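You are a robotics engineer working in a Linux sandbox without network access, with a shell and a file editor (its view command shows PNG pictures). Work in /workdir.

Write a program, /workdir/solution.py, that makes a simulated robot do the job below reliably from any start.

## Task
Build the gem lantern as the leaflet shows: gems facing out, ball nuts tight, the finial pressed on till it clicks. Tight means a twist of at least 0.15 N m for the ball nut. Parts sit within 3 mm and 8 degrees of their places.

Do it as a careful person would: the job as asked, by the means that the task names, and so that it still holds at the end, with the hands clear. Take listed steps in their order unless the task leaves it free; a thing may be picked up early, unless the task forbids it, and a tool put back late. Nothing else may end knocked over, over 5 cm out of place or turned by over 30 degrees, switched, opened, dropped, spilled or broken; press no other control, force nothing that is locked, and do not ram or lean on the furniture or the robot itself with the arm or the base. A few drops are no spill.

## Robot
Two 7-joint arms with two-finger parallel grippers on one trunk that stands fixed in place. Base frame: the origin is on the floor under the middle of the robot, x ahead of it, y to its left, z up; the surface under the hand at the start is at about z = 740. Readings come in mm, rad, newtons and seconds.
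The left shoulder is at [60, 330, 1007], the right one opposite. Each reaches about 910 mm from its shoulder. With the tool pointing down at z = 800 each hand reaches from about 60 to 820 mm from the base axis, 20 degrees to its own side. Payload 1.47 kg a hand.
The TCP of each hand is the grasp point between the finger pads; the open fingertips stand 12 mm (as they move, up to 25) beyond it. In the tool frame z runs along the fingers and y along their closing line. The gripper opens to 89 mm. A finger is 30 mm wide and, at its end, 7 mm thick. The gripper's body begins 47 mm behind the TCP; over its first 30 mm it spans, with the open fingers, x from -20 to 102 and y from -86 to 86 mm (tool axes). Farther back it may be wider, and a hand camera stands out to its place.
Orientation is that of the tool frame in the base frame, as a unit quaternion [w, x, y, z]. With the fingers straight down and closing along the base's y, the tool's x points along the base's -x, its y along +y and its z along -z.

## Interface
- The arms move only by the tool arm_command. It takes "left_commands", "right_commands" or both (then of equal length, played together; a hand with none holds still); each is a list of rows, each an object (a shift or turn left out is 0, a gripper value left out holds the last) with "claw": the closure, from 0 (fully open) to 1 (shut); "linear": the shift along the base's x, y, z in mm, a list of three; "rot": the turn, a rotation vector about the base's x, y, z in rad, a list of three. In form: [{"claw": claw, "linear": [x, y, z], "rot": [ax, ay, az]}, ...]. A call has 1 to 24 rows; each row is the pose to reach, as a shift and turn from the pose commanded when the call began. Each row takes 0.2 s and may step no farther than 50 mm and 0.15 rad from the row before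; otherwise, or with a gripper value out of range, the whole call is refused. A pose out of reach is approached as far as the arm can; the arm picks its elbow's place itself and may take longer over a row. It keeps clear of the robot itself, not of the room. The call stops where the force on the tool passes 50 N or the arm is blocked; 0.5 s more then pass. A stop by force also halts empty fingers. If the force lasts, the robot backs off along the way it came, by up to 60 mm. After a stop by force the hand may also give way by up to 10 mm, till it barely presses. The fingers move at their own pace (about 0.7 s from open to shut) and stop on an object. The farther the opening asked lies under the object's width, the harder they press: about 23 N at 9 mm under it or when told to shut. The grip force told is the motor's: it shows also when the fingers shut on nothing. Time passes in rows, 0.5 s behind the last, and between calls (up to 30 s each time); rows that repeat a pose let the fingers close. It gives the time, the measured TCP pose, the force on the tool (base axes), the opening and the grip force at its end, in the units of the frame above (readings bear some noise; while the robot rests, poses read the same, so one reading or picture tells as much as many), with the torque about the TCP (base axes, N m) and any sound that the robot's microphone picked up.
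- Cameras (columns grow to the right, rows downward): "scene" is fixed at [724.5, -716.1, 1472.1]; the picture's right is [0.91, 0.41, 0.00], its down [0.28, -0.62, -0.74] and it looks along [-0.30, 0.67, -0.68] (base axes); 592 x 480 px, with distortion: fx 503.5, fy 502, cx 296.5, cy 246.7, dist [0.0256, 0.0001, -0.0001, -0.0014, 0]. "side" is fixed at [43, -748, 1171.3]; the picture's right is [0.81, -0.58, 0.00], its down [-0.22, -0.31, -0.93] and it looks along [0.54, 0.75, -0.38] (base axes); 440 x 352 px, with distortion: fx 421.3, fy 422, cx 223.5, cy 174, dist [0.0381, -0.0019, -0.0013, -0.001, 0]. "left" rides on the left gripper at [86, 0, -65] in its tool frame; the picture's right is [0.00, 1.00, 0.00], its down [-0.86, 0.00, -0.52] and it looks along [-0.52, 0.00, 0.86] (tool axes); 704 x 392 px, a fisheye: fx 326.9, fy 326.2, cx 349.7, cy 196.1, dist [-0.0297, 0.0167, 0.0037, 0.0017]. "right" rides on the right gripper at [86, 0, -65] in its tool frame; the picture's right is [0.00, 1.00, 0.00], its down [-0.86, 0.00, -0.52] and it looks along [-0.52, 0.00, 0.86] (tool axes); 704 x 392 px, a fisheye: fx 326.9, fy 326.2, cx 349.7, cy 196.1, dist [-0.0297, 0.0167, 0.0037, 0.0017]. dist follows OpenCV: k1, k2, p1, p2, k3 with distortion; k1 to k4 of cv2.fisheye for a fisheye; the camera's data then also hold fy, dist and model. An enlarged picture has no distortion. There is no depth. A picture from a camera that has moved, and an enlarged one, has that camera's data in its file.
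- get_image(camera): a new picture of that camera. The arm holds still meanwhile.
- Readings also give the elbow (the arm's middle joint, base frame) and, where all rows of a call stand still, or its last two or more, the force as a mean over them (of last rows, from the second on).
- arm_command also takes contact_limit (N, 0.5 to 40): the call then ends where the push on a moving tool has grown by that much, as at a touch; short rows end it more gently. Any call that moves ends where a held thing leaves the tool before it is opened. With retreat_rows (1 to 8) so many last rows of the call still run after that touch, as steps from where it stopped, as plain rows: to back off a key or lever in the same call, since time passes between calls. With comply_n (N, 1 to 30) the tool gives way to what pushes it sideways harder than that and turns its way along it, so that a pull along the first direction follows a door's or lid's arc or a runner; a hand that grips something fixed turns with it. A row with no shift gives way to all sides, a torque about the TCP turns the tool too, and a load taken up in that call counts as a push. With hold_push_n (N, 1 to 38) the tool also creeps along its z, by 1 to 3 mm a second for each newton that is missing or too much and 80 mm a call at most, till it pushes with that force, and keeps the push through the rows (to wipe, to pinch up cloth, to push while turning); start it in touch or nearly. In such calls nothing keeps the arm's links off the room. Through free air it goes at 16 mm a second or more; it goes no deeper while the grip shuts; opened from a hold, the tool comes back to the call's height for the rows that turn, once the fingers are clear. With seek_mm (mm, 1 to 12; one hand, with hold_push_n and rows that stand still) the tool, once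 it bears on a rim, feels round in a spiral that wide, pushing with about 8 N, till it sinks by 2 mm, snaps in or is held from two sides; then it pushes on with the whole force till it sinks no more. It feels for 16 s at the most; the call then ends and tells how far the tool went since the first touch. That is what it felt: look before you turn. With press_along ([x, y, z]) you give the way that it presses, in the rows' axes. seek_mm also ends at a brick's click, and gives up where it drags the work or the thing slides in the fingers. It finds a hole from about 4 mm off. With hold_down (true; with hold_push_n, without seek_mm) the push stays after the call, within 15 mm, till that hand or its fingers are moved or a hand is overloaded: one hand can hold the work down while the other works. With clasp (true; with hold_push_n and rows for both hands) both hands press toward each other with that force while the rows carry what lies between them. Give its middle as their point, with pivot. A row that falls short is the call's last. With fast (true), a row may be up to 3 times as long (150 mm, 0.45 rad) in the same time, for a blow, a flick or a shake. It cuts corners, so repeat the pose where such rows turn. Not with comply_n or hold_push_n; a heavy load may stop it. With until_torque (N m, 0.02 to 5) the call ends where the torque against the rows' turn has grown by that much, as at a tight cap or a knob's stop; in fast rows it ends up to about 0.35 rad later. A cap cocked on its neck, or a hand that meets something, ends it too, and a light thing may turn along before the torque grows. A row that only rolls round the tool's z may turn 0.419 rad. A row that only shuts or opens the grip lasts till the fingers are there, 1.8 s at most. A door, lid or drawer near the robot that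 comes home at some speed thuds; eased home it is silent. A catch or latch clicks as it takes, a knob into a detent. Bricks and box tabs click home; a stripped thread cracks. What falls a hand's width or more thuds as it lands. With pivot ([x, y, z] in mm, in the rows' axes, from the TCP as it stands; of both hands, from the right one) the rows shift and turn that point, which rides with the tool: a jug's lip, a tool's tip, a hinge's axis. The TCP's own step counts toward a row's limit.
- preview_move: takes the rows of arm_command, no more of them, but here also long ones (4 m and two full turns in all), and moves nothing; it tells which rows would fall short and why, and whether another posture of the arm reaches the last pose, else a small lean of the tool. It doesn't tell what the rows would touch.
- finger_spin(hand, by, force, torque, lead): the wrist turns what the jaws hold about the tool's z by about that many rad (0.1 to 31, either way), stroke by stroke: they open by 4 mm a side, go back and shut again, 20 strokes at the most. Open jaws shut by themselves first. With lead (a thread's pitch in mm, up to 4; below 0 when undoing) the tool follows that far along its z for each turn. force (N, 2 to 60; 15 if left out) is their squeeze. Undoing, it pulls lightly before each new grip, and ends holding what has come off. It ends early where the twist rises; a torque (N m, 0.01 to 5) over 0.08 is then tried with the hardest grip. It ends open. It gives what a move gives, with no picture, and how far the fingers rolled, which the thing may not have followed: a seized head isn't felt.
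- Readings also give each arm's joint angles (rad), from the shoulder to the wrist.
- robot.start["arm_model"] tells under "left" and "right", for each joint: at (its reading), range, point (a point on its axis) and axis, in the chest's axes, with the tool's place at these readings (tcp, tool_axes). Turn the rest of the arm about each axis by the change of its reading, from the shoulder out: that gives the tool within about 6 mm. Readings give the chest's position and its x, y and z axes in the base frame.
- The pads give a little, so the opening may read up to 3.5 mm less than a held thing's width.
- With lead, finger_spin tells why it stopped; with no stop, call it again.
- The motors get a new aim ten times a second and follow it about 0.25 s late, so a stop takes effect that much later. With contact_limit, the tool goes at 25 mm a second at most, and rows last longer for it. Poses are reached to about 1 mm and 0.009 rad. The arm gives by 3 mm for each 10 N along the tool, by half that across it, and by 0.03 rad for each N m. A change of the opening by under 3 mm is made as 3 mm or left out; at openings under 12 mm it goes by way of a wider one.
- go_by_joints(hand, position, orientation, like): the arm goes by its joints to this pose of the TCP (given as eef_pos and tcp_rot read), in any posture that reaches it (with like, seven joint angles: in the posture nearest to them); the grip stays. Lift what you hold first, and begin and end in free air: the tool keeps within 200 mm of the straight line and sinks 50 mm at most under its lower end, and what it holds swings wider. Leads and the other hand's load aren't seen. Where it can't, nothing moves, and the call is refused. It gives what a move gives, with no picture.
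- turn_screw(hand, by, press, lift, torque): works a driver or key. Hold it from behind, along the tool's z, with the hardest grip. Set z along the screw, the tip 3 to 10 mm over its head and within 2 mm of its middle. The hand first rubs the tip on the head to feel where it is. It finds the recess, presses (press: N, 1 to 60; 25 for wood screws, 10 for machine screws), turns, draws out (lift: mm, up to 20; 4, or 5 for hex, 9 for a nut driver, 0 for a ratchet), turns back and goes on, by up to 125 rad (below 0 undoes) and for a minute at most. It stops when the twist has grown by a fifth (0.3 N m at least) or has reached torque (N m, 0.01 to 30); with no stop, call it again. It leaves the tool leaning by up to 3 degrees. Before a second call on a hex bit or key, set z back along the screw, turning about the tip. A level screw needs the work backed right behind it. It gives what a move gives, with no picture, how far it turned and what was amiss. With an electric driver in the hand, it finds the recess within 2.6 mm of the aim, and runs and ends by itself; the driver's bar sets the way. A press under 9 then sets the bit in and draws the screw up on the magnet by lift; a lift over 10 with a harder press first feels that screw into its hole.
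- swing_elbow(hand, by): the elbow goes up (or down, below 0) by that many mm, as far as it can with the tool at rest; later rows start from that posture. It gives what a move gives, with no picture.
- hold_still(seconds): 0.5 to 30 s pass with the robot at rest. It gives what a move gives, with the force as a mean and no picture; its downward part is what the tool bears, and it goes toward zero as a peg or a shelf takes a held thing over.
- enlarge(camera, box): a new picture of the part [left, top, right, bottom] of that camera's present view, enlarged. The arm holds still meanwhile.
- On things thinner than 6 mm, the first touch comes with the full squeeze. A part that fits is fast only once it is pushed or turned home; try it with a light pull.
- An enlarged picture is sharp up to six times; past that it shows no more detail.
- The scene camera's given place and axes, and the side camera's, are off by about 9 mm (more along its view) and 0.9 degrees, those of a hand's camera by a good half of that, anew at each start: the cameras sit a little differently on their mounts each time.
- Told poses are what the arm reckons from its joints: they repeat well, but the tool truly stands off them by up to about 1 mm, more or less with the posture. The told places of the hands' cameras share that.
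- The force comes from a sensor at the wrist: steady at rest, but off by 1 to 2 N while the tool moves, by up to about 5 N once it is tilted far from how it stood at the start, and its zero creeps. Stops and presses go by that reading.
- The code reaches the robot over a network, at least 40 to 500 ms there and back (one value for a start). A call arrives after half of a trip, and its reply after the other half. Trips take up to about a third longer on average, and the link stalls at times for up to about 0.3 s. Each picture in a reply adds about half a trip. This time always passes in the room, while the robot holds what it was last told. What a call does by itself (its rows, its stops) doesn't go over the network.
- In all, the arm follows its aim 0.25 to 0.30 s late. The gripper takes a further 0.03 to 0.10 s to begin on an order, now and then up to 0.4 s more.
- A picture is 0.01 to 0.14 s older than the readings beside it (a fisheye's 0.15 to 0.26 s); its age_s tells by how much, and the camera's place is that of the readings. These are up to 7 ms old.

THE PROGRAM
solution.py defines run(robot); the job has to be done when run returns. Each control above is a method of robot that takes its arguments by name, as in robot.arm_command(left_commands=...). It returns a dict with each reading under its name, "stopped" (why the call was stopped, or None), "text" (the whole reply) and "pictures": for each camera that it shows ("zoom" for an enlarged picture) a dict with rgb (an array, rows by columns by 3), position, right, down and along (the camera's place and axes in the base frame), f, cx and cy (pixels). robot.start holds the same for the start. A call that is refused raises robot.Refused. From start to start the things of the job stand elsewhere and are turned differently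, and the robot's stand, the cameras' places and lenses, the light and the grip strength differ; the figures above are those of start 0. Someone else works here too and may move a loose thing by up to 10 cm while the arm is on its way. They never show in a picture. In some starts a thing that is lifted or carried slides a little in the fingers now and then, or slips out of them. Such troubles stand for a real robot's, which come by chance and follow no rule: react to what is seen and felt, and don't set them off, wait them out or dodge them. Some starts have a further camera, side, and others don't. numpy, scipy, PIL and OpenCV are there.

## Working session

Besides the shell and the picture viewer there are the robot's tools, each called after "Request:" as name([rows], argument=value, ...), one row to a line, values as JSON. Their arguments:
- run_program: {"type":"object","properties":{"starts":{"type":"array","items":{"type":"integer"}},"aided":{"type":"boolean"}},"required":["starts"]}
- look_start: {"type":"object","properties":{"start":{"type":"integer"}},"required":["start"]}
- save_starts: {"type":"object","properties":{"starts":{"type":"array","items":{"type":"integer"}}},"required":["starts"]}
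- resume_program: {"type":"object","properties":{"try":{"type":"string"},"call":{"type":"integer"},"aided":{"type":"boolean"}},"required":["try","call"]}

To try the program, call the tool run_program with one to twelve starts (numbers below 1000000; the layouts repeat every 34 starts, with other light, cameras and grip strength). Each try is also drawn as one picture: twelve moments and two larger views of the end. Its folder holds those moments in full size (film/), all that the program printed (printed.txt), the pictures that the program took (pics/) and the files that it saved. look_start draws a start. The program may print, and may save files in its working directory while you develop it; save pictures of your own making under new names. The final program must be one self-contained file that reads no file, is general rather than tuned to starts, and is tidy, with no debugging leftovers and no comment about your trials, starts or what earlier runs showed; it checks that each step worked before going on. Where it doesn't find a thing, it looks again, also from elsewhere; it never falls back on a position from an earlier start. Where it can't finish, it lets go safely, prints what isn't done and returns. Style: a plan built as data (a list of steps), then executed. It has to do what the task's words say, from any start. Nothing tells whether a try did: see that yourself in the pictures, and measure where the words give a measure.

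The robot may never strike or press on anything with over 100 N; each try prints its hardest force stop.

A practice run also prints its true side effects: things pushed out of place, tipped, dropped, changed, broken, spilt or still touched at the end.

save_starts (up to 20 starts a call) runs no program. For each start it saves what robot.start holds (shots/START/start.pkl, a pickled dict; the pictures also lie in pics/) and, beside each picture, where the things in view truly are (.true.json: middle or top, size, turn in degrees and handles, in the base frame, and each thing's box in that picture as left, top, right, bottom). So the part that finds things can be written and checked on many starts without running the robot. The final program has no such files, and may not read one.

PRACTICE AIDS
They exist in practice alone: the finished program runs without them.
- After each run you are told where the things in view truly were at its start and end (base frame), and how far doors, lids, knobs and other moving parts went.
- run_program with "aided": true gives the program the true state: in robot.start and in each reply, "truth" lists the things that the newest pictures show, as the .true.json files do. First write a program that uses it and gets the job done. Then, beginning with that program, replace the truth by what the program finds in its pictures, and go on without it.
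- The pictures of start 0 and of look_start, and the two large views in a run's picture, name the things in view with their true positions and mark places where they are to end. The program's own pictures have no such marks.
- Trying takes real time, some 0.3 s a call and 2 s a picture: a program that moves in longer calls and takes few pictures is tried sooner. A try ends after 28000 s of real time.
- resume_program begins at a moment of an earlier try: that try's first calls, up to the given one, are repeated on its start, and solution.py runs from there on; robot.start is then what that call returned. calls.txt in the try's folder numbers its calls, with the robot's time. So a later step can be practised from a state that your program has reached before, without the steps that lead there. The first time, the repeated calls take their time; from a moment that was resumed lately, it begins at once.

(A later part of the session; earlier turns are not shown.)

```bash
cd /workdir && cat src/a_geom.py src/b_parts.py
```

```text
"""Builds the gem lantern with two arms, by fitting models of its parts to pictures."""
import contextlib
import functools
import itertools
from dataclasses import dataclass, field

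import cv2
import numpy as np
from scipy import ndimage
from scipy.spatial import ConvexHull, cKDTree
from scipy.spatial.transform import Rotation


# ---------------------------------------------------------------- frames (mm, degrees)

def shift(x=0.0, y=0.0, z=0.0):
    frame = np.eye(4)
    frame[:3, 3] = x, y, z
    return frame


def turn(x=0.0, y=0.0, z=0.0):
    frame = np.eye(4)
    frame[:3, :3] = cv2.Rodrigues(np.radians([float(x), float(y), float(z)]))[0]
    return frame


def nudge(v):
    return shift(*v[:3]) @ turn(*v[3:6])


def inverse(frame):
    return np.linalg.inv(frame)


def apply(frame, points):
    return np.asarray(points, float) @ frame[:3, :3].T + frame[:3, 3]


def wrap(angle, period=360.0):
    return (angle + period / 2) % period - period / 2


def heading(v):
    return float(np.degrees(np.arctan2(v[1], v[0])))


def unit(degrees):
    return np.array([np.cos(np.radians(degrees)), np.sin(np.radians(degrees)), 0.0])


def norm(v):
    return np.linalg.norm(v, axis=-1)


def gap(frame, other):
    """How far apart two frames are; a turn counts as at an arm of 200 mm."""
    return norm(frame[:3, 3] - other[:3, 3]) + 200 * norm(frame[:3, 0] - other[:3, 0])


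def lean(frame):
    """The angle between a frame's z and the vertical."""
    return float(np.degrees(np.arccos(np.clip(frame[2, 2], -1, 1))))


# ---------------------------------------------------------------- shapes

class Convex:
    """A convex solid: its planes, and its edges with the two faces that meet at each."""

    def __init__(self, points, creases=True):
        points = np.asarray(points, float)
        hull = ConvexHull(points)
        self.corners = points[hull.vertices]
        self.planes = np.unique(np.round(hull.equations, 5), axis=0)
        ends, faces = [], []
        for i, neighbours in enumerate(hull.neighbors):
            for k, j in enumerate(neighbours):
                if j > i and hull.equations[i, :3] @ hull.equations[j, :3] < 0.99999:
                    ends.append(points[np.delete(hull.simplices[i], k)])
                    faces.append(hull.equations[[i, j]])
        self.ends, self.faces = np.array(ends), np.array(faces)
        self.sharp = creases & (np.sum(self.faces[:, 0, :3] * self.faces[:, 1, :3], 1) < 0.5)

    def edges(self, eye):
        front = self.faces[..., :3] @ eye + self.faces[..., 3] > 0
        return self.ends[(front[:, 0] != front[:, 1]) | (front[:, 0] & self.sharp)]

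    def hides(self, points, eye, grow):
        height = points @ self.planes[:, :3].T + self.planes[:, 3] - grow
        slope = (eye - points) @ self.planes[:, :3].T
        at = -height / np.where(np.abs(slope) < 1e-9, 1e-9, slope)
        enter = np.where(slope < 0, at, 0).max(1)
        return np.maximum(enter, 0) < np.where(slope >= 0, at, 1).min(1)


class Shape:
    """Convex solids, with wires for further lines on them such as the rims of holes."""

    def __init__(self, solids, wires=()):
        self.solids = list(solids)
        self.wires = [np.stack([w, np.roll(w, 1, 0)], 1) for w in wires]
        self.corners = np.vstack([s.corners for s in self.solids])
        self.middle = (self.corners.min(0) + self.corners.max(0)) / 2
        self.radius = norm(self.corners - self.middle).max()

    def hides(self, points, eye, grow=-0.05):
        hidden = np.zeros(len(points), bool)
        rays = points - eye
        near = norm(np.cross(rays, self.middle - eye)) < (self.radius + 1) * norm(rays)
        if near.any():
            hidden[near] = np.any([solid.hides(points[near], eye, grow) for solid in self.solids], 0)
        return hidden

    def outline(self, eye, count=400):
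        """Evenly spread points on the lines that show from the eye, and the lines' directions."""
        ends = np.vstack([s.edges(eye) for s in self.solids] + self.wires)
        length = norm(ends[:, 1] - ends[:, 0])
        total = np.cumsum(length)
        at = (np.arange(count) + 0.5) * total[-1] / count
        k = np.searchsorted(total, at)
        along = (ends[k, 1] - ends[k, 0]) / length[k, None]
        points = ends[k, 1] - along * (total[k] - at)[:, None]
        shown = ~self.hides(points, eye)
        return points[shown], along[shown]

    def skin(self):
        """Points all over the solids' surfaces."""
        points = []
        for solid in self.solids:
            axes = [np.linspace(a, b, int((b - a) / 6) + 2) for a, b in zip(solid.corners.min(0), solid.corners.max(0))]
            grid = np.stack(np.meshgrid(*axes), -1).reshape(-1, 3)
            depth = (grid @ solid.planes[:, :3].T + solid.planes[:, 3]).max(1)
            points += [grid[(depth > -5) & (depth < 0.01)], solid.corners]
            points += [np.linspace(a, b, int(norm(b - a) / 5) + 2) for a, b in solid.ends if norm(b - a) > 8]
        return np.vstack(points)


def circle(radius, z, x=0.0, y=0.0, sides=24, phase=0.0):
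    a = np.radians(phase + np.arange(sides) * 360 / sides)
    return np.column_stack([x + radius * np.cos(a), y + radius * np.sin(a), np.full(sides, z, float)])


def square(half, z, x=0.0, y=0.0):
    return circle(half * 2 ** 0.5, z, x, y, 4, 45)


def block(xs, ys, zs, creases=True):
    return Convex(list(itertools.product(xs, ys, zs)), creases)


def lathe(profile, x=0.0, y=0.0, sides=24, phase=0.0, creases=True):
    return Convex(np.vstack([circle(r, z, x, y, sides, phase) for r, z in profile]), creases)


# ---------------------------------------------------------------- pictures

class View:
    """A picture without distortion, and the frame of its camera."""

    def __init__(self, picture, frame, table):
        self.rgb = np.ascontiguousarray(picture["rgb"])
        self.f, self.centre = picture["f"], np.array([picture["cx"], picture["cy"]]) - 0.5
        self.frame = frame
        self.size = np.array(self.rgb.shape[1::-1])
        self.table = table
        self.cover = []

    def chroma(self):
        """Red and blue over green at each pixel, as logarithms."""
        red, green, blue = cv2.split(np.log(cv2.GaussianBlur(self.rgb.astype(np.float32), (0, 0), 1) + 6))
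        return np.dstack([red - green, blue - green])

    def pixels(self, points):
        """Where points, given in the camera's frame, lie in the picture."""
        return self.centre + self.f * points[..., :2] / np.maximum(points[..., 2:], 1e-3)

    def project(self, points):
        return self.pixels(apply(inverse(self.frame), points))

    def inside(self, pixels, margin=0.0):
        return np.all((pixels >= margin) & (pixels <= self.size - 1 - margin), -1)

    def hues(self, points):
        """The colours at a grid of points, against the table's; not a number outside the picture."""
        at = self.project(points).astype(np.float32)
        return cv2.remap(self.chroma(), at[..., 0], at[..., 1], cv2.INTER_LINEAR, borderValue=[np.nan] * 2) - self.table

    def glares(self, points):
        column, row = np.clip(self.project(points), 0, self.size - 1).astype(int).T
        return self.rgb[row, column, :2].min(1) > 245

    def shows(self, points, cover=()):
        shown = self.inside(self.project(points), 5)
        for shape, frame in [*self.cover, *cover]:
            shown &= ~shape.hides(apply(inverse(frame), points), apply(inverse(frame), self.frame[:3, 3]))
        return shown

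    @functools.lru_cache(maxsize=6)
    def tensor(self, blur, shade):
        """The products of the colours' slopes at each pixel; shade weighs the slope of brightness."""
        smooth = cv2.GaussianBlur(self.rgb.astype(np.float32), (0, 0), blur) + 6
        level = cv2.GaussianBlur(smooth, (0, 0), 2 * blur + 2)
        slopes = []
        for dx, dy in ((1, 0), (0, 1)):
            slope = cv2.Sobel(smooth, cv2.CV_32F, dx, dy, scale=(blur + 1) * 2.5 / 8) / level
            slopes.append(slope - (1 - shade) * slope.mean(2, keepdims=True))
        gx, gy = slopes
        return np.dstack([(gx * gx).sum(2), (gx * gy).sum(2), (gy * gy).sum(2)])

    def contrast(self, pixels, normals, blur, shade):
        """The step of colour across the normals."""
        at = pixels.astype(np.float32)
        t = cv2.remap(self.tensor(blur, shade), at[..., 0], at[..., 1], cv2.INTER_LINEAR)
        nx, ny = normals[..., 0], normals[..., 1]
        across = t[..., 0] * nx * nx + 2 * t[..., 1] * nx * ny + t[..., 2] * ny * ny
        along = t[..., 0] + t[..., 2] - across
        return np.sqrt(np.maximum(across - 2 * along, 0))


@dataclass
class Sighting:
    """A shape in a view. Parameters give its frame (place) and, if it is fitted too, the camera's."""
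    view: View
    shape: Shape
    place: callable
    cover: list = field(default_factory=list)
    camera: callable = None
    shade: float = 0.25
    count: int = 400

    def to_camera(self, x):
        return inverse(self.camera(x) if self.camera else self.view.frame) @ self.place(x)

    def sample(self, x):
        """The outline's points that nothing covers, their pixels, normals and pixels per mm."""
        frame = self.to_camera(x)
        eye = inverse(frame)[:3, 3]
        points, along = self.shape.outline(eye, self.count)
        for shape, where in self.view.cover + self.cover:
            into = inverse(where) @ self.place(x)
            shown = ~shape.hides(apply(into, points), apply(into, eye), 0.8)
            points, along = points[shown], along[shown]
        seen = apply(frame, points)
        pixels = self.view.pixels(seen)
        tangent = self.view.pixels(apply(frame, points + 0.1 * along)) - pixels
        scale = self.view.f / np.maximum(seen[:, 2], 1)
        keep = self.view.inside(pixels, 5) & (norm(tangent) > 0.015 * scale)
        normals = np.column_stack([tangent[:, 1], -tangent[:, 0]])[keep] / norm(tangent[keep])[:, None]
        return points[keep], pixels[keep], normals, scale[keep]

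    def strength(self, x):
        """The typical step of colour along the outline."""
        _, pixels, normals, _ = self.sample(x)
        line = pixels[:, None] + np.arange(-2, 3)[:, None] * normals[:, None]
        return np.median(self.view.contrast(line, normals[:, None], 1.2, self.shade).max(1)) if len(line) else 0.0

    def slopes(self, x, points, which):
        """How the points' pixels move with some of the parameters."""
        here = self.view.pixels(apply(self.to_camera(x), points))
        return np.stack([(self.view.pixels(apply(self.to_camera(x + step), points)) - here) / 0.01
                         for step in 0.01 * np.eye(len(x))[which]], -1)


def search(sightings, x, *ranges):
    """The parameters that put most of the outlines on steps of colour, on a grid around x.

    Each range is (parameter, span, step); the first two have to be shifts.
    """
    which = [k for k, _, _ in ranges]
    axes = [np.arange(-round(span / step), round(span / step) + 1) * step for _, span, step in ranges]
    near, units = np.array(list(itertools.product(*axes[:2]))), np.eye(len(x))[which]
    best = (-1.0, x)
    for rest in itertools.product(*axes[2:]):
        centre = x + np.array(rest) @ units[2:]
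        score, count = np.zeros(len(near)), 1
        for sighting in sightings:
            points, pixels, normals, scale = (a[::2] for a in sighting.sample(centre))
            if len(points):
                shifted = pixels + np.einsum("pij,hj->hpi", sighting.slopes(centre, points, which[:2]), near)
                blur = float(np.clip(round(0.5 * ranges[0][2] * scale.mean()), 1, 6))
                step = sighting.view.contrast(shifted, normals, blur, sighting.shade)
                score += (step / (step + 0.12)).sum(1)
                count += len(points)
        score *= (1 - 0.02 * (norm(near) / ranges[0][1]) ** 2) / count
        if score.max() > best[0]:
            best = (score.max(), centre + near[score.argmax()] @ units[:2])
    return best[1]


def fit(sightings, x, spread, reaches=(1.6, 1.0, 0.6, 0.4, 0.4)):
    """Draws the outlines onto the nearest steps of colour; also tells the share that found one.

    spread tells how far each parameter may be off; 0 holds it fixed.
    """
    x, spread = np.array(x, float), np.array(spread, float)
    prior, share, free = x.copy(), 0.0, np.nonzero(spread)[0]
    for reach in reaches:
        normal = np.diag(spread[free] ** -2)
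        pull = normal @ (prior - x)[free]
        met, count = 0, 0
        for sighting in sightings:
            points, pixels, normals, scale = sighting.sample(x)
            if not len(points):
                continue
            width = max(reach * scale.mean(), 2.0)
            offsets = np.linspace(-1.5, 1.5, 2 * int(2 * width) + 3) * width
            line = pixels[:, None] + offsets[:, None] * normals[:, None]
            step = sighting.view.contrast(line, normals[:, None], 1.2, sighting.shade)
            left, mid, right = step[:, :-2], step[:, 1:-1], step[:, 2:]
            worth = (mid > left) * (mid >= right) * mid / (mid + 0.15) * np.exp(-0.5 * (offsets[1:-1] / width) ** 2)
            k = worth.argmax(1)
            a, b, c = (m[np.arange(len(k)), k] for m in (left, mid, right))
            miss = offsets[k + 1] + (offsets[1] - offsets[0]) * 0.5 * (c - a) / np.maximum(2 * b - a - c, 1e-6)
            found = (worth.max(1) > 0) & (b > 0.035)
            miss = np.where(found, miss, 0)
            weight = found * b / (b + 0.1) / (1 + (2 * miss / width) ** 2) / (0.5 * scale) ** 2
            rows = np.einsum("pi,pij->pj", normals, sighting.slopes(x, points, free))
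            normal += rows.T @ (rows * weight[:, None])
            pull += rows.T @ (weight * miss)
            met += np.sum(found & (np.abs(miss) < np.maximum(0.45 * scale, 1.2)))
            count += len(points)
        x[free] += np.linalg.solve(normal, pull)
        share = met / max(count, 30)
    return x, share



# ---------------------------------------------------------------- parts

TABLE = 740.0
RODS = [(44, 44), (-44, 44), (-44, -44), (44, -44)]
SLOTS = (-72, -24, 24, 72)
HUES = {"table": (0, 0), "white": (0.2, 0.07), "gold": (0.35, -0.58), "wood": (0.34, -0.17),
        "pink": (0.8, 0.48), "teal": (-0.35, 0.12)}


@dataclass(eq=False)
class Kind:
    """A sort of part. Its frame stands at the middle of its foot."""
    name: str
    shape: Shape
    hues: tuple
    period: float = 0.0             # the turn about its z that makes it look the same; 0 if round
    tilts: tuple = ((0, 0),)        # tilt and roll of each way it may rest on the table, the usual first
    shade: float = 0.25

    def rests(self):
        frames = [turn(y=tilt) @ turn(z=roll) @ shift(*-self.shape.middle) for tilt, roll in self.tilts]
        return [shift(z=-apply(f, self.shape.corners)[:, 2].min()) @ f if lean(f) else np.eye(4) for f in frames]

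    @property
    def lies(self):
        """Its rests, each turned in steps about the vertical."""
        return np.array([turn(z=yaw) @ rest for rest in self.rests for yaw in range(0, 360, 45 if lean(rest) % 180 else 360)])


@dataclass(eq=False)
class Thing:
    kind: Kind
    frame: np.ndarray
    on: "Thing" = None              # the rack or the base that carries it
    lost: bool = False              # then the frame is only where it was last
    vague: bool = False             # it may have fallen over, and has not been seen from close by since
    hue: str = None

    @property
    def known(self):
        return not self.lost and (self.on is None or self.on.known)

    @property
    def upright(self):
        return lean(self.frame) < 10

    @property
    def middle(self):
        return apply(self.frame, self.kind.shape.middle)

    @property
    def corners(self):
        return apply(self.frame, self.kind.shape.corners)


def post_shape():
    levels = ((0, 2, 9), (98.1, 2, 9), (100, 3.2, 8.2))
    bars = [Convex([(a * u, b * v, z) for z, *sides in levels for u in sides for v in sides])
            for a in (-1, 1) for b in (-1, 1)]
    return Shape([*bars, lathe([(5, 0), (5, 100)], sides=12)], [circle(3.2, 100, sides=12)])


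def pane_shape():
    """The gems stand on the pane's +y face."""
    gem = apply(turn(x=-90), np.vstack([circle(5.1, 1.5, sides=8), circle(3, 4.5, sides=8)]))
    gems = [Convex(gem + [11.3 * i, 0, 47.5 + 12.3 * k], creases=False)
            for i in range(-2, 3) for k in range(-2, 3) if abs(i) + abs(k) <= 2]
    return Shape([block([-38.3, 38.3], [-1.5, 1.5], [0, 95]), *gems])


BASE = Kind("base", Shape(
    [block([-61, 61], [-61, 61], [2.5, 18])]
    + [lathe([(2.3, 18), (2.3, 127.4), (1.5, 128.3)], x, y, 12, creases=False) for x, y in RODS],
    [square(9.5, 18, x, y) for x, y in RODS] + [circle(23.4, 23), circle(25.7, 23)]), ("white",), 90, shade=0.5)
TOP = Kind("top", Shape(
    [block([-57, 57], [-57, 57], [0, 5]), lathe([(28.1, 5), (28.1, 19)])],
    [circle(3.3, 5, x, y, 12) for x, y in RODS] + [circle(23.9, 19)]), ("white",), 90, shade=0.5)
HOLDER = Kind("holder", Shape([lathe([(22, 0), (22, 32)])], [circle(19.3, 32)]),
              ("gold",), 0, ((0, 0), (90, 0), (180, 0)))
CANDLE = Kind("candle", Shape(
    [lathe([(16, 0), (18, 2), (18, 56), (16, 58)]), lathe([(2, 58), (4.5, 65), (0.7, 77)], sides=12)]),
    ("white",), 0, ((0, 0), (90, 0)), 0.5)
POST = Kind("post", post_shape(), ("white",), 90, ((0, 0), (90, 0)), 0.8)
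PANE = Kind("pane", pane_shape(), ("pink", "teal"), 360, ((90, 90), (90, 270)))
GEMS = Shape(PANE.shape.solids[1:])
NUT = Kind("nut", Shape(
    [lathe([(7.3, 0), (7.3, 4)], sides=12), lathe([(7.3, 4), (11.5, 7.5), (11.5, 18), (8.3, 22.5), (3, 25)], sides=12)],
    [circle(2.2, 0, sides=12)]), ("gold",), 30, ((0, 0), (90, 15), (180, 0), (62, 15), (126, 15), (155, 15)))
DOME = Kind("dome", Shape(
    [lathe([(23.3, 0), (23.3, 6)]), lathe([(27, 6), (28, 14.5), (26, 22.5), (20, 29), (11, 33.5), (3, 35)]),
     lathe([(2.5, 35), (2.5, 42), (1.8, 43)], sides=12)]), ("gold",), 0, ((0, 0), (90, 0), (142, 0)))
FINIAL = Kind("finial", Shape(
    [lathe([(7.3, 0), (7.3, 9)], sides=8, phase=22.5),
     lathe([(7.3, 9), (10.3, 13), (10.3, 22), (0.7, 37)], sides=8, phase=22.5)]), ("pink",), 45, ((90, 22.5), (90, 0)))
POST_RACK = Kind("post rack", Shape([block([-30, 30], [-100, 100], [0, 12])]), ("wood",), 180)
PANE_RACK = Kind("pane rack", Shape(
    [block([-45.5, 45.5], [-91.2, 91.2], [0, 18])],
    [np.array([(-45.5, y + side, 18), (45.5, y + side, 18)]) for y in SLOTS for side in (-2, 2)]),
    ("wood", "pink", "teal"), 180)
LEAFLET = Kind("leaflet", Shape([Convex([(x + 0.577 * z, y, z + 5.6) for x in (0, 2) for y in (-210, 210)
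                                         for z in (0, 264)])]), ("white",), 360, shade=0.5)
RACKED = {POST_RACK: (POST, [shift(0, y, 12) for y in (-78, -26, 26, 78)]),
          PANE_RACK: (PANE, [shift(0, y, 6) for y in SLOTS])}
OTHER_END = {POST: shift(z=100) @ turn(y=180), PANE: shift(z=95) @ turn(y=180)}
STOCK = [LEAFLET, POST_RACK, PANE_RACK, TOP, BASE, DOME, HOLDER, CANDLE, FINIAL, NUT, NUT, NUT, NUT]


@dataclass
class Grip:
    """Where the pads take a part, how far down the fingers may reach, and the way they close."""
    height: float
    floor: float
    width: float
    ways: tuple = tuple(range(0, 360, 15))
    off_middle: float = 0.0


SQUARELY = (0, 90, 180, 270)
GRIPS = {BASE: [Grip(21.5, 19.5, 51.4, SQUARELY)], TOP: [Grip(13, 6.5, 56.2)], HOLDER: [Grip(19, 8, 44)],
         CANDLE: [Grip(43, 31.5, 36)], POST: [Grip(74, 62, 18, SQUARELY)],
         PANE: [Grip(66, 54, 6, (90, 270), 1.5), Grip(58, 46, 76.6, (0, 180)), Grip(40, 28, 76.6, (0, 180))],
         NUT: [Grip(13, 3, 22.4)], DOME: [Grip(15, 8, 56)],
         FINIAL: [Grip(17.5, 9, 20, tuple(np.arange(0, 360, 22.5)))]}


@dataclass
class Seat:
    """A part's place on a host or the table. It enters its mates depth above there, and is clear at hover."""
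    kind: Kind
    frame: np.ndarray
    depth: float = 0.0
    hover: float = 25.0
    mates: tuple = ()
    hue: str = None
    host: Kind = BASE
    slack: float = 3.0              # it may be let go this far above its place

    @property
    def spins(self):
        """The turns about its own axis that leave the part as good in this seat."""
        if self.kind is BASE:
            return [0]
        return range(0, 360, self.kind.period if self.kind.period > 30 else 15)


RACK_SEATS = [Seat(PANE, slot @ turn(z=yaw), 12, 40, (PANE_RACK,), host=PANE_RACK)
              for slot in RACKED[PANE_RACK][1] for yaw in (0, 180)]
```

```bash
cd /workdir && cat src/c_hand.py 
```

```text
# ---------------------------------------------------------------- hands

DOWN = turn(y=180)
CAMERA = shift(86.27, 0, -64.38) @ turn(y=-31.14) @ turn(z=90)
FULL_OPENING = 88.8


class Trouble(Exception):
    """A step did not go as it should."""


def tool_frame(position, yaw, pitch=0.0):
    """At yaw 0 the camera is on the robot's side; pitch raises the camera."""
    return shift(*position) @ turn(z=yaw) @ turn(y=pitch) @ DOWN


def fingertip(opening):
    """How far the fingertips stand beyond the TCP."""
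    return float(np.sqrt(55 ** 2 - (opening / 2 - 9.035) ** 2) - 30.04)


def fingers(opening):
    tip, solids = fingertip(opening), []
    for side in (-1, 1):
        for half, inner, outer, end in ((14.5, 0.1, 2.5, tip - 1.15), (15.25, 1.9, 7.5, tip), (8.4, 5, 13.9, tip - 12)):
            rim = ((half, tip - 36), (half, end - 1), (half - 1, end))
            solids.append(Convex([(way * x, side * (opening / 2 + y), z)
                                  for way in (-1, 1) for x, z in rim for y in (inner, outer)], creases=False))
    return Shape(solids)


@functools.cache
def jaws(opening):
    """The fingers with their knuckles and the housing: what the hand's own camera sees of it."""
    tip, half = fingertip(opening), opening / 2
    knuckle = ((half + 2, -36), (half + 16, -40), (half + 53, -64), (half + 50, -85), (half / 2, -75))
    return Shape([
        *fingers(opening).solids,
        *(Convex([(x, side * y, tip + z) for x in (-14, 14) for y, z in knuckle]) for side in (-1, 1)),
        Convex([(way * x, y, z) for way in (-1, 1) for y in (-52, 52) for x, z in ((26, -46), (38, -150))])])


@functools.cache
def gripper(opening):
    """The whole hand, with its wrist and camera."""
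    return Shape([
        *jaws(opening).solids, lathe([(42, -150), (50, -280)], sides=12), block([-57, -33], [-16, 16], [-118, -80]),
        Convex([(x, y, z) for y in (-13, 13) for x, z in ((35, -126), (35, -112), (75, -77), (97, -64), (110, -84))])])


class Hand:
    """One arm, with its gripper and camera."""

    def __init__(self, robot, name, readings):
        self.robot, self.name, self.readings = robot, name, readings
        model = readings["arm_model"][name]
        self.shoulder = np.add(readings["chest position"], model["point"][1])
        self.side = np.sign(self.shoulder[1])
        self.roll_sense = -np.sign(np.dot(model["axis"][6], model["tool_axes"][2]))
        self.lens = readings["pictures"][name]
        self.mount = np.eye(4)
        self.calibrated, self.grasp, self.heard, self.balks = False, None, "", []
        self.table = np.zeros(2, np.float32)

    def call(self, control, **arguments):
        try:
            reply = getattr(self.robot, control)(**arguments)
        except self.robot.Refused as refusal:
            raise Trouble(f"{control} was refused: {refusal}") from refusal
        self.readings.update(reply)
        self.heard += reply["text"].partition("heard:")[2]
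        if self.slipped:
            raise Trouble(f"the {self.grasp.thing.kind.name} slipped out of the fingers")
        return reply

    def command(self, rows, **options):
        return self.call("arm_command", **{self.name + "_commands": rows}, **options)

    @property
    def pose(self):
        frame = shift(*self.readings[self.name + "_eef_pos"])
        frame[:3, :3] = Rotation.from_quat(np.roll(self.readings[self.name + "_tcp_rot"], -1)).as_matrix()
        return frame

    @property
    def opening(self):
        return self.readings[self.name + "_gripper_width"]

    @property
    def force(self):
        return np.array(self.readings[self.name + "_ft_force"])

    @property
    def joints(self):
        return self.readings[self.name + "_joint angles"]

    @property
    def slipped(self):
        return bool(self.grasp) and self.opening < self.grasp.width - 5

    @property
    def wound(self):
        return abs(self.joints[2]) > 1.7 or self.joints[5] < 0

    def winding(self, frame, near=180.0):
        """The tool's yaw from the arm's heading. The wrist cannot turn through 0 or 360."""
        swing = self.swing(frame)
        yaw = heading(-(turn(*-swing) @ frame)[:3, 0])
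        return near + wrap(yaw - heading(frame[:3, 3] - self.shoulder) - near)

    @staticmethod
    def swing(frame):
        axis = np.cross([0, 0, -1], frame[:3, 2])[:2]
        return axis / max(norm(axis), 1e-9) * (180 - lean(frame))

    def reach_left(self, frame):
        """How far the arm is from being stretched, folded up or at the other shoulder, with the tool at this frame."""
        arm, across = apply(inverse(frame), self.shoulder * [[1, 1, 1], [1, -1, 1]]) + [0, 0, 247]
        span = np.hypot(norm(arm[:2]) - 76, arm[2])
        return min(648 - span, span - 150, norm(across) - 240)

    def raised(self, frame, by):
        """The frame raised by that much, or as far as the arm reaches."""
        rises = [rise for rise in np.arange(by, 0, -4) if self.reach_left(shift(z=rise) @ frame) > 6]
        return shift(z=max(rises, default=0)) @ frame

    def stations(self, goals):
        """The present pose and the goals as rows of position, swing and unwound yaw."""
        roll = 180 + self.roll_sense * np.degrees(self.joints[6])
        rows, near = [], roll
        for frame in [self.pose, *goals]:
            if not rows or norm(frame[:3, 0] - last[:3, 0]) > 0.3:
                winding = self.winding(frame, 180 if rows else roll)
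            else:
                winding = self.winding(frame, near)
            rows.append([*frame[:3, 3], *self.swing(frame), winding + heading(frame[:3, 3] - self.shoulder)])
            last, near = frame, winding
        return np.array(rows)

    def path(self, goals, step=46.0, since=0):
        """Frames 0.2 s apart that lead through the goals, easing in and out of each."""
        frames, stations = [], self.stations(goals)[since:]
        for a, b in zip(stations, stations[1:]):
            count = int(1.5 * max(norm(b[:3] - a[:3]) / step, norm(b[3:] - a[3:]) / 7.5)) + 1
            for t in np.arange(1, count + 1) / count:
                s = a + (b - a) * t * t * (3 - 2 * t)
                frames.append(shift(*s[:3]) @ turn(*s[3:5]) @ turn(z=s[5]) @ DOWN)
        return frames

    def rows(self, frames, origin):
        return [{"linear": (f[:3, 3] - origin[:3, 3]).tolist(),
                 "rot": Rotation.from_matrix(f[:3, :3] @ origin[:3, :3].T).as_rotvec().tolist()} for f in frames]

    def move(self, *goals, step=46.0):
        # An elbow that has sunk behind the shoulder would go round it, till the first joint is at its stop.
        if self.joints[1] < -0.4 and abs(self.joints[2]) > 0.4 and self.miss(goals[-1]) > 100:
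            self.call("swing_elbow", hand=self.name, by=200)
        frames, origin = self.path(goals, step), self.pose
        for k in range(0, len(frames), 22):
            reply = self.command(self.rows(frames[k:k + 22], origin))
            origin = frames[k:k + 22][-1]
            if not reply["stopped"] and 5 < self.miss(origin) < 45:
                note(" again", (origin - self.pose)[:3, 3], self.miss(origin))
                reply = self.command(self.rows(self.path([origin], step), self.pose))
            if reply["stopped"] or self.miss(origin) > 15:
                self.balks.append(goals[-1])
                raise Trouble(f"the {self.name} arm stopped short: {reply['stopped'] or 'out of reach'}")

    def miss(self, frame):
        return gap(self.pose, frame)

    def feel(self, goal, limit, step, **options):
        """Goes straight to a goal until the push has grown by limit; tells whether it did."""
        origin = self.pose
        way, swing = goal[:3, 3] - origin[:3, 3], Rotation.from_matrix(goal[:3, :3] @ origin[:3, :3].T).as_rotvec()
        count = int(max(norm(way), 100 * norm(swing)) / step) + 1
        for k in range(0, count, 24):
            rows = [{"linear": (way * i / count).tolist(), "rot": (swing * i / count).tolist()}
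                    for i in range(1, min(24, count - k) + 1)]
            if self.command(rows, contact_limit=limit, **options)["stopped"]:
                return True
        return False

    def unwind(self):
        """Takes the usual posture for a tool that points down near the shoulder, if there is a way to it."""
        self.call("swing_elbow", hand=self.name, by=400)
        with contextlib.suppress(Trouble):
            self.call("go_by_joints", hand=self.name, position=self.readings[self.name + "_eef_pos"],
                      orientation=self.readings[self.name + "_tcp_rot"], like=[-0.6, -0.5, 0, 2.3, 0, 1.35, -0.6])

    def open_to(self, opening):
        self.command([{"claw": float(np.clip(1 - opening / FULL_OPENING, 0, 1))}])

    def settle(self):
        self.call("hold_still", seconds=0.5)

    def look(self, points):
        """An enlarged picture that takes in the points, as far as the camera sees them."""
        seen = apply(inverse(self.pose @ CAMERA @ self.mount), points)
        angle = np.arctan2(norm(seen[:, :2]), seen[:, 2])
        angle *= 1 + sum(k * angle ** (2 * i + 2) for i, k in enumerate(self.lens["dist"]))
        pixels = [self.lens["cx"], self.lens["cy"]] + seen[:, :2] * (self.lens["f"] * angle / norm(seen[:, :2]))[:, None]
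        size = np.array(self.lens["rgb"].shape[1::-1])
        margin = np.maximum(6, (100 - np.ptp(pixels, axis=0)) / 2)
        low = np.clip(pixels.min(0) - margin, [100, 0], size - [160, 60])
        high = np.clip(pixels.max(0) + margin, low + 60, size - [100, 0])
        picture = self.call("enlarge", camera=self.name, box=[*low.tolist(), *high.tolist()])["pictures"]["zoom"]
        told = shift(*picture["position"])
        told[:3, :3] = Rotation.from_matrix(np.column_stack([picture[k] for k in ("right", "down", "along")])).as_matrix()
        view = View(picture, told @ self.mount, self.table)
        view.tool = told @ inverse(CAMERA)
        view.cover = [(jaws(round(self.opening)), view.tool)]
        return view

    def calibrate(self):
        """Finds how the camera sits on its mount, from pictures of the fingers; tells whether it did."""
        sightings = []
        for opening in (18, FULL_OPENING):
            self.open_to(opening)
            shape = fingers(self.opening)
            view = self.look(apply(self.pose, np.vstack([1.25 * shape.corners, [0, 0, 45]])))
            view.cover = []
            sightings.append(Sighting(view, shape, lambda x: np.eye(4), camera=lambda x: CAMERA @ nudge(x), shade=1))
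        x = search(sightings, np.zeros(6), (0, 15, 1), (1, 15, 1), (2, 24, 2))
        x, share = fit(sightings, x, [4, 4, 4, 0.5, 0.5, 0.5], (2, 1.6, 1, 0.6, 0.4, 0.4, 0.3))
        if share > 0.62:
            self.mount, self.calibrated = nudge(x), True
        return self.calibrated

    def learn_table(self, views):
        """Takes the commonest green in these pictures as the table's colour in this camera."""
        green = np.vstack([view.chroma()[::6, ::6].reshape(-1, 2) for view in views])
        green = green[(green[:, 0] < -0.07) & (green.sum(1) < -0.18)]
        for _ in range(3):
            green = green[norm(green - np.median(green, 0)) < 0.1]
        self.table[:] = np.median(green, 0)
```

```bash
cd /workdir && cat src/d_scene.py
```

```text
# ---------------------------------------------------------------- the table and what is on it

CELL = 2.0
GRID = np.stack(np.meshgrid(np.arange(-100, 1200, CELL), np.arange(-800, 800, CELL), indexing="ij"), -1)
MIDDLE = np.array([480.0, -30.0])


def cells(points):
    at = np.round((points[..., :2] - GRID[0, 0]) / CELL).astype(int)
    return np.clip(at[..., 0], 0, GRID.shape[0] - 1), np.clip(at[..., 1], 0, GRID.shape[1] - 1)


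def footprint(solids, frame, origin=GRID[0, 0], size=GRID.shape[:2]):
    mask = np.zeros(size, np.uint8)
    for solid in solids:
        at = (apply(frame, solid.corners)[:, 1::-1] - origin[::-1]) * 16 / CELL
        cv2.fillConvexPoly(mask, cv2.convexHull(at.astype(np.int32)), 1, shift=4)
    return mask


def grown(image, by):
    size = 2 * int(round(by / CELL)) + 1
    return cv2.dilate(image, cv2.getStructuringElement(cv2.MORPH_ELLIPSE, (size, size)))


def clutter(views):
    """A plan of the table: 0 where some picture sees it bare, 1 where none does."""
    points = np.dstack([GRID, np.full(GRID.shape[:2], TABLE + 8)])
    least = np.ones(GRID.shape[:2], np.float32)
    for view in views:
        least = np.fmin(least, norm(view.hues(points)))
    return np.clip((least - 0.05) / 0.07, 0, 1)


class Room:
    """The heights of the things, widened by three margins."""
    MARGINS = (2, 6, 14)

    def __init__(self, cover):
        top = np.zeros(GRID.shape[:2], np.float32)
        for shape, frame in cover:
            for solid in shape.solids:
                at = np.nonzero(footprint([solid], frame))
                planes, levels = solid.planes @ inverse(frame), apply(frame, solid.corners)[:, 2]
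                up = planes[planes[:, 2] > 0.05]
                roof = (-(GRID[at] @ up[:, :2].T + up[:, 3]) / up[:, 2]).min(1)
                top[at] = np.maximum(top[at], np.clip(roof, levels.min(), levels.max()))
        self.top = np.maximum(top, TABLE)
        self.maps = [np.maximum(grown(top, margin) + margin / 2, TABLE + 1) - 2 for margin in self.MARGINS]

    def around(self, points):
        """The widest margin that the points keep from all things; 0 if they meet one."""
        at = cells(points)
        return max([m for m, top in zip(self.MARGINS, self.maps) if np.all(points[..., 2] > top[at])], default=0)


def hue_shares(views, points, cover):
    """For each hue, the share of the points that show it; gold may also glare."""
    shown = np.concatenate([view.shows(points, cover) for view in views])
    hues = np.vstack([view.hues(points[None])[0] for view in views])[shown]
    glare = np.concatenate([view.glares(points) for view in views])[shown]
    closest = norm(hues[:, None] - np.array(list(HUES.values()))).argmin(1)
    return {hue: np.sum((closest == k) | (glare & (hue == "gold"))) / max(len(hues), 1) for k, hue in enumerate(HUES)}


def core(shape):
    """Points spread through a shape's largest solid."""
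    corners = max((solid.corners for solid in shape.solids), key=lambda c: np.ptp(c, axis=0).prod())
    return np.vstack([corners.mean(0) + k * (corners - corners.mean(0)) for k in (0.3, 0.5, 0.7)])


def nearest(views, point):
    views = [view for view in views if view.inside(view.project(point), 30)]
    return sorted(views, key=lambda view: norm(view.frame[:3, 3] - point))[:5]


def moved(thing):
    """A thing's frame by parameters: a shift, a turn about the vertical, and two tilts, first about its x."""
    pivot = shift(*thing.middle) @ turn(z=heading(thing.frame[:3, 0]))
    local = inverse(pivot) @ thing.frame
    return lambda x: shift(*x[:3]) @ pivot @ turn(z=x[3]) @ turn(*x[4:6]) @ local


class Scene:
    """Where the things are."""

    def __init__(self, shoulders):
        self.things = [Thing(kind, turn(z=90), lost=True, vague=kind is FINIAL) for kind in STOCK]
        self.base = self.things[STOCK.index(BASE)]
        for kind, (part, slots) in RACKED.items():
            self.things += [Thing(part, turn(z=90) @ slot, self.things[STOCK.index(kind)]) for slot in slots]
        self.within_reach = np.min([norm(GRID - s[:2]) for s in shoulders], 0) < 1000
        self.within_reach &= (GRID[..., 0] > 150) & (np.abs(GRID[..., 1]) < 640)
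        self.bare, self.heed = np.zeros(GRID.shape[:2], np.uint8), np.ones(GRID.shape[:2], np.float32)

    def riders(self, carrier):
        return [thing for thing in self.things if thing.on is carrier]

    def loose(self, kind):
        return [thing for thing in self.things if thing.kind is kind and thing.on is not self.base and thing.known]

    def host(self, seat):
        return self.things[STOCK.index(seat.host)]

    def place(self, seat):
        return self.host(seat).frame @ seat.frame if seat.host else seat.frame

    def occupant(self, seat):
        parts = [t for t in self.riders(self.host(seat)) if t.kind is seat.kind and t.known]
        return next((part for part in parts if norm((part.frame - self.place(seat))[:3, 3]) < 15), None)

    def free_slots(self, thing):
        """The seats in a rack that a thing could stand in."""
        return [seat for seat in RACK_SEATS
                if seat.kind is thing.kind and self.host(seat).known and self.occupant(seat) in (None, thing)]

    def cover(self, *but):
        return [(t.kind.shape, t.frame) for t in self.things if t.known and t not in but]

    def put(self, thing, frame):
        """Gives a thing a new frame; what it carries goes along."""
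        for rider in self.riders(thing):
            rider.frame = frame @ inverse(thing.frame) @ rider.frame
        thing.frame = frame

    def carry(self, thing, frame, on):
        """Notes that the robot has taken a thing elsewhere; its old place is bare now."""
        if not thing.on:
            self.bare |= grown(footprint(thing.kind.shape.solids, thing.frame), 8)
        self.put(thing, frame)
        thing.on = on

    def lose(self, thing):
        """Marks a thing as lost, and with it the rack that may have taken it along."""
        for each in (thing, thing.on or thing):
            each.lost = each.vague = True

    def missing(self):
        return [thing.kind.name for thing in self.things if thing.lost]

    def measure(self, thing, views, span=5.0, level=0.0):
        """Fits a thing to the views. Gives its frame, and the share of its outline that was found.

        It may be off by span to the side, and by level in height.
        """
        kind, cover = thing.kind, self.cover(thing)
        sightings = [Sighting(view, kind.shape, moved(thing), cover, shade=kind.shade) for view in views]
        step = max(1.0, span / 6)
        swing = np.degrees(step / max(norm(thing.corners[:, :2] - thing.middle[:2]).max(), 15)) * 1.5
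        round_ = abs(thing.frame[2, 2]) > 0.98 and kind.period < 45
        leaning, askew = thing.upright and kind is PANE, not thing.upright and kind in OTHER_END and len(views) > 1
        x = search(sightings, np.zeros(6), (0, span, step), (1, span, step), (3, 0 if round_ else 3 * swing, swing),
                   (4, 4 * leaning * (span > 4), 2))
        spread = [5, 5, 5, 10, 10, 10] if askew else [5, 5, level, 0 if round_ else 10, 2 * leaning, 0]
        x, share = fit(sightings, x, spread, (1.5 * step, 1.2, 0.8, 0.5, 0.4))
        return moved(thing)(x), share

    def recognise(self, thing, views):
        """Finds out from close views how a lost thing rests near its frame."""
        kind, ground = thing.kind, Room(self.cover()).top[cells(thing.middle)]
        spot = shift(*thing.middle[:2], ground) @ turn(z=heading(thing.frame[:3, 2]))
        frames, body = [thing.frame, *(spot @ kind.lies)], shift(*core(kind.shape).mean(0))
        if kind is CANDLE and not thing.upright:
            frames.append(thing.frame @ body @ turn(y=180) @ inverse(body))
        fits = [self.measure(Thing(kind, frame), views, 10) for frame in frames]
        note("rests", kind.name, [(round(lean(f)), round(share, 2)) for f, share in fits])
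        frame, share = max(fits, key=lambda entry: entry[1] - lean(entry[0]) / 1500)
        if share > 0.5:
            thing.frame, thing.lost, thing.vague = frame, False, False
            if kind is PANE:
                self.turn_gems(thing, views[-1])

    @staticmethod
    def turn_gems(pane, view):
        """Notes which of its faces a pane has its gems on; tells whether that is news."""
        facing = apply(inverse(pane.frame), view.frame[:3, 3])[1] > 0
        near_face = pane.frame @ turn(z=0 if facing else 180)
        news = facing != (Sighting(view, GEMS, lambda x: near_face).strength(None) > 0.11)
        note(" gems", facing, Sighting(view, GEMS, lambda x: near_face).strength(None))
        pane.frame = pane.frame @ turn(z=180 * news)
        return news

    def likeness(self, thing, view):
        """A map of a view: 1 where it turns from the ground's hue to a thing's, -1 where not, 0 if it cannot tell."""
        rack, unlike, alike = np.zeros((3, *view.rgb.shape[:2]), np.uint8)
        hue = thing.hue or thing.kind.hues[0]
        for other in [other for other in self.things if other.known]:
            mask = rack if other.kind in RACKED else alike if hue == (other.hue or other.kind.hues[0]) else unlike
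            for solid in other.kind.shape.solids:
                outline = view.project(apply(other.frame, solid.corners)).clip(-5000, 5000)
                cv2.fillConvexPoly(mask, cv2.convexHull(outline.astype(np.int32)), 1)
        ground, own = rack * complex(*HUES["wood"]), complex(*HUES[hue])
        change = ((view.chroma() - view.table) @ [1, 1j] - ground) * np.exp(-1j * np.angle(own - ground))
        excess = np.minimum(change.real, abs(own - ground) + 1.5 * abs(own) - change.real)
        excess -= abs(change.imag) / 2 + 0.3 * abs(own) ** 2 + 0.04
        return cv2.GaussianBlur((np.clip(30 * excess, unlike - 1.0, 1) * (1 - alike)).astype(np.float32), (0, 0), 2)

    def tumbled(self, thing, views):
        """The frame near a thing's last one, at any tilt, in which it covers most of its hue in the views."""
        shape, random, ground = thing.kind.shape, np.random.default_rng(0), Room(self.cover()).top
        views = nearest(views, thing.middle)
        maps, size = [self.likeness(thing, view) for view in views], np.ptp(shape.corners, axis=0)
        points = size * random.uniform(-0.5, 0.5, (120, 3))
        poses = random.uniform([-110, -110, -60, 0, 0, -180], [110, 110, 0, 360, 95, 180], (15000, 6))
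        poses[:, :3] += thing.middle
        for scale in np.geomspace(0.5, 0.02, 20):
            turns = Rotation.from_euler("ZYZ", poses[:, 3:], degrees=True).as_matrix()
            poses[:, 2] = np.max([poses[:, 2], TABLE + np.abs(turns[:, 2]) @ size / 2, ground[cells(poses)] + 4], 0)
            score = np.zeros(len(poses))
            for (view, like), some in itertools.product(zip(views, maps), np.arange(len(poses)).reshape(-1, 750)):
                at = view.project(poses[some, None, :3] + points @ turns[some].transpose(0, 2, 1)).astype(np.float32)
                sight = poses[some, :3] - view.frame[:3, 3]
                area = np.abs(np.einsum("ni,nij->nj", sight, turns[some])) @ (size.min() / size) / norm(sight)
                score[some] += area * cv2.remap(like, at[..., 0], at[..., 1], cv2.INTER_LINEAR).mean(1) / len(views)
            best = np.argsort(-score)[:150]
            frame = shift(*poses[best[0], :3])
            frame[:3, :3] = turns[best[0]]
            poses = np.repeat(poses[best], 15, 0) + scale * random.normal(0, [30, 30, 20, 40, 30, 30], (2250, 6))
        frame = frame @ shift(*-shape.middle)
        return min(2 * score.max(), 0.55), frame @ OTHER_END[thing.kind] if lean(frame) > 90 else frame

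    def perched(self, thing, views):
        """How much of a small thing's hue the views show on top of other things, and the spot where they show most."""
        heights = Room(self.cover(*self.loose(LEAFLET))).top
        on_top = (heights > TABLE + 3) & (heights < TABLE + 150)
        spots, shape = np.column_stack([GRID[on_top], heights[on_top]]), thing.kind.shape
        score, count = np.zeros(len(spots)), np.zeros(len(spots))
        for view, some in itertools.product(views, np.array_split(np.arange(len(spots)), 3)):
            at = view.project(spots[some, None] + circle(shape.radius / 2, shape.middle[2], sides=8)).astype(np.float32)
            score[some] += cv2.remap(self.likeness(thing, view), at[..., 0], at[..., 1], cv2.INTER_LINEAR).mean(1)
            count[some] += view.inside(at).all(1)
        score /= np.maximum(count, 4)
        return min(score.max(), 0.55), shift(*spots[score.argmax()])

    def proposals(self, thing, plan):
        """The frames at which a thing's footprint stands out most in the plan."""
        found, kind, shape = [], thing.kind, thing.kind.shape
        for rest in kind.rests if thing.vague else kind.rests[:1]:
            period = 360 if lean(rest) % 180 else kind.period if kind.period >= 90 else 1
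            yaws = np.arange(-45, 46, 3) if kind is LEAFLET else np.arange(0, period, min(15, 360 / kind.shape.radius))
            size = 2 * int((norm(apply(rest, kind.shape.corners)[:, :2]).max() + 12) / CELL) + 1
            best, best_yaw = np.full(plan.shape, -1.0), np.zeros(plan.shape)
            for yaw in yaws:
                inside = footprint(shape.solids, turn(z=yaw) @ rest, np.full(2, -CELL * (size // 2)), (size, size))
                rim = grown(inside, 8) - grown(inside, 2)
                response = cv2.filter2D(plan, -1, (inside / inside.sum() - rim / rim.sum()).astype(np.float32))
                best_yaw[response > best] = yaw
                best = np.maximum(best, response)
            peaks = np.nonzero((best == ndimage.maximum_filter(best, 15)) & (best > 0.3) & self.within_reach)
            found += [(best[at], shift(*GRID[at], TABLE) @ turn(z=best_yaw[at]) @ rest) for at in zip(*peaks)]
        return sorted(found, key=lambda entry: -entry[0])

    def clearest(self, trial, views, but):
        """The three views that show a thing best."""
        points, cover = apply(trial.frame, core(trial.kind.shape)), self.cover(*but)
        clear = [(view.shows(points, cover).mean(), view) for view in views]
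        clear.sort(key=lambda entry: norm(entry[1].frame[:3, 3] - trial.middle) / (entry[0] + 0.01) ** 2)
        return [view for part, view in clear[:3] if part > 0.4 * clear[0][0]]

    def judge(self, thing, frame, views):
        """How well the views agree with a lost thing at this frame, and its better frame."""
        kind, trial = thing.kind, Thing(thing.kind, frame)
        views = self.clearest(trial, views, [thing])
        if not views:
            return 0.0, frame
        shares = hue_shares(views, apply(frame, core(kind.shape)), self.cover())
        colour = 1 if kind is PANE and lean(frame) < 45 else sum(shares[hue] for hue in kind.hues)
        if colour < 0.3:
            return 0.0, frame
        fits = [self.measure(trial, [view]) for view in views]
        frame = max(fits, key=lambda entry: entry[1])[0]
        for rider in self.riders(thing):
            fits.append(self.measure(Thing(rider.kind, frame @ inverse(thing.frame) @ rider.frame), views[:1]))
        return np.mean([share for _, share in fits]) * min(1.0, colour + 0.3), frame

    def find(self, thing, views, plan):
        """Looks for a lost thing where it was, and wherever no known thing stands."""
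        kind = thing.kind
        for shape, frame in self.cover():
            plan[grown(footprint(shape.solids, frame), 2) > 0] = 0
        judged = [(*self.judge(thing, thing.frame, views), 0.6)] if thing.frame[2, 3] > 0 else []
        proposals = self.proposals(thing, plan)[:8 * len(kind.rests)]
        if kind in OTHER_END:
            response, frame = self.tumbled(thing, views)
            proposals += [(response, frame @ turn(z=z)) for z in (0, 180 if kind is PANE else 45) if lean(frame) > 10]
            proposals += [(0.55, self.place(seat)) for seat in self.free_slots(thing)]
        elif thing.vague and kind.shape.radius < 50:
            response, spot = self.perched(thing, views)
            proposals += [(response, frame) for frame in spot @ kind.lies if response > 0.3]
        for response, frame in proposals:
            if self.riders(thing):
                frame = frame @ turn(z=-round(heading((inverse(thing.frame) @ frame)[:3, 0]) / kind.period) * kind.period)
            if all(response > score * earlier for score, _, earlier in judged):
                judged.append((*self.judge(thing, frame, views), response))
        note(kind.name, [(round(s, 2), round(r, 2), f[:2, 3].round().tolist(), round(lean(f))) for s, f, r in judged if s > 0])
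        score, frame, response = max(judged, key=lambda entry: entry[0] * entry[2], default=(0, None, 0))
        if score * response > 0.2:
            if norm(apply(frame, kind.shape.middle) - thing.middle) > 15 or lean(frame) > 10:
                thing.on = None
            self.put(thing, frame)
            thing.lost, thing.vague = False, thing.vague and not thing.on

    def update(self, views):
        """Looks for all lost things in new views of the table."""
        plan = clutter(views)
        self.bare = (plan < 0.5).astype(np.uint8)
        for thing in self.things:
            if thing.lost:
                self.find(thing, views, plan * self.heed)
        for pane in self.loose(PANE):
            if not pane.hue:
                points = apply(pane.frame, [[x, 0, z] for x in range(-30, 31, 6) for z in (50, 60, 70, 80, 90)])
                pane.hue = max(PANE.hues, key=hue_shares(views, points, self.cover(pane)).get)

    def discount_others(self):
        """What else is on the table counts for little when a thing is looked for again."""
        self.heed[self.clearance(*self.things) == 0] = 0.4

    def clearance(self, *but):
        """For each cell, how far the table is bare all round it."""
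        free = self.bare.copy()
        for thing in but:
            free |= grown(footprint(thing.kind.shape.solids, thing.frame), 8)
        for shape, frame in self.cover(*but):
            free[footprint(shape.solids, frame) > 0] = 0
        return CELL * cv2.distanceTransform(free, cv2.DIST_L2, 5)

    def free_spots(self, radius):
        """Places on the bare table with room around them, the roomiest in the robot's middle first."""
        room = self.clearance() - radius
        worth = np.where(room > 12, np.minimum(room, 55) - 0.25 * norm(GRID - MIDDLE), -np.inf)
        while worth.max() > -np.inf:
            spot = GRID[np.unravel_index(worth.argmax(), worth.shape)]
            worth[norm(GRID - spot) < 60] = -np.inf
            yield spot
```

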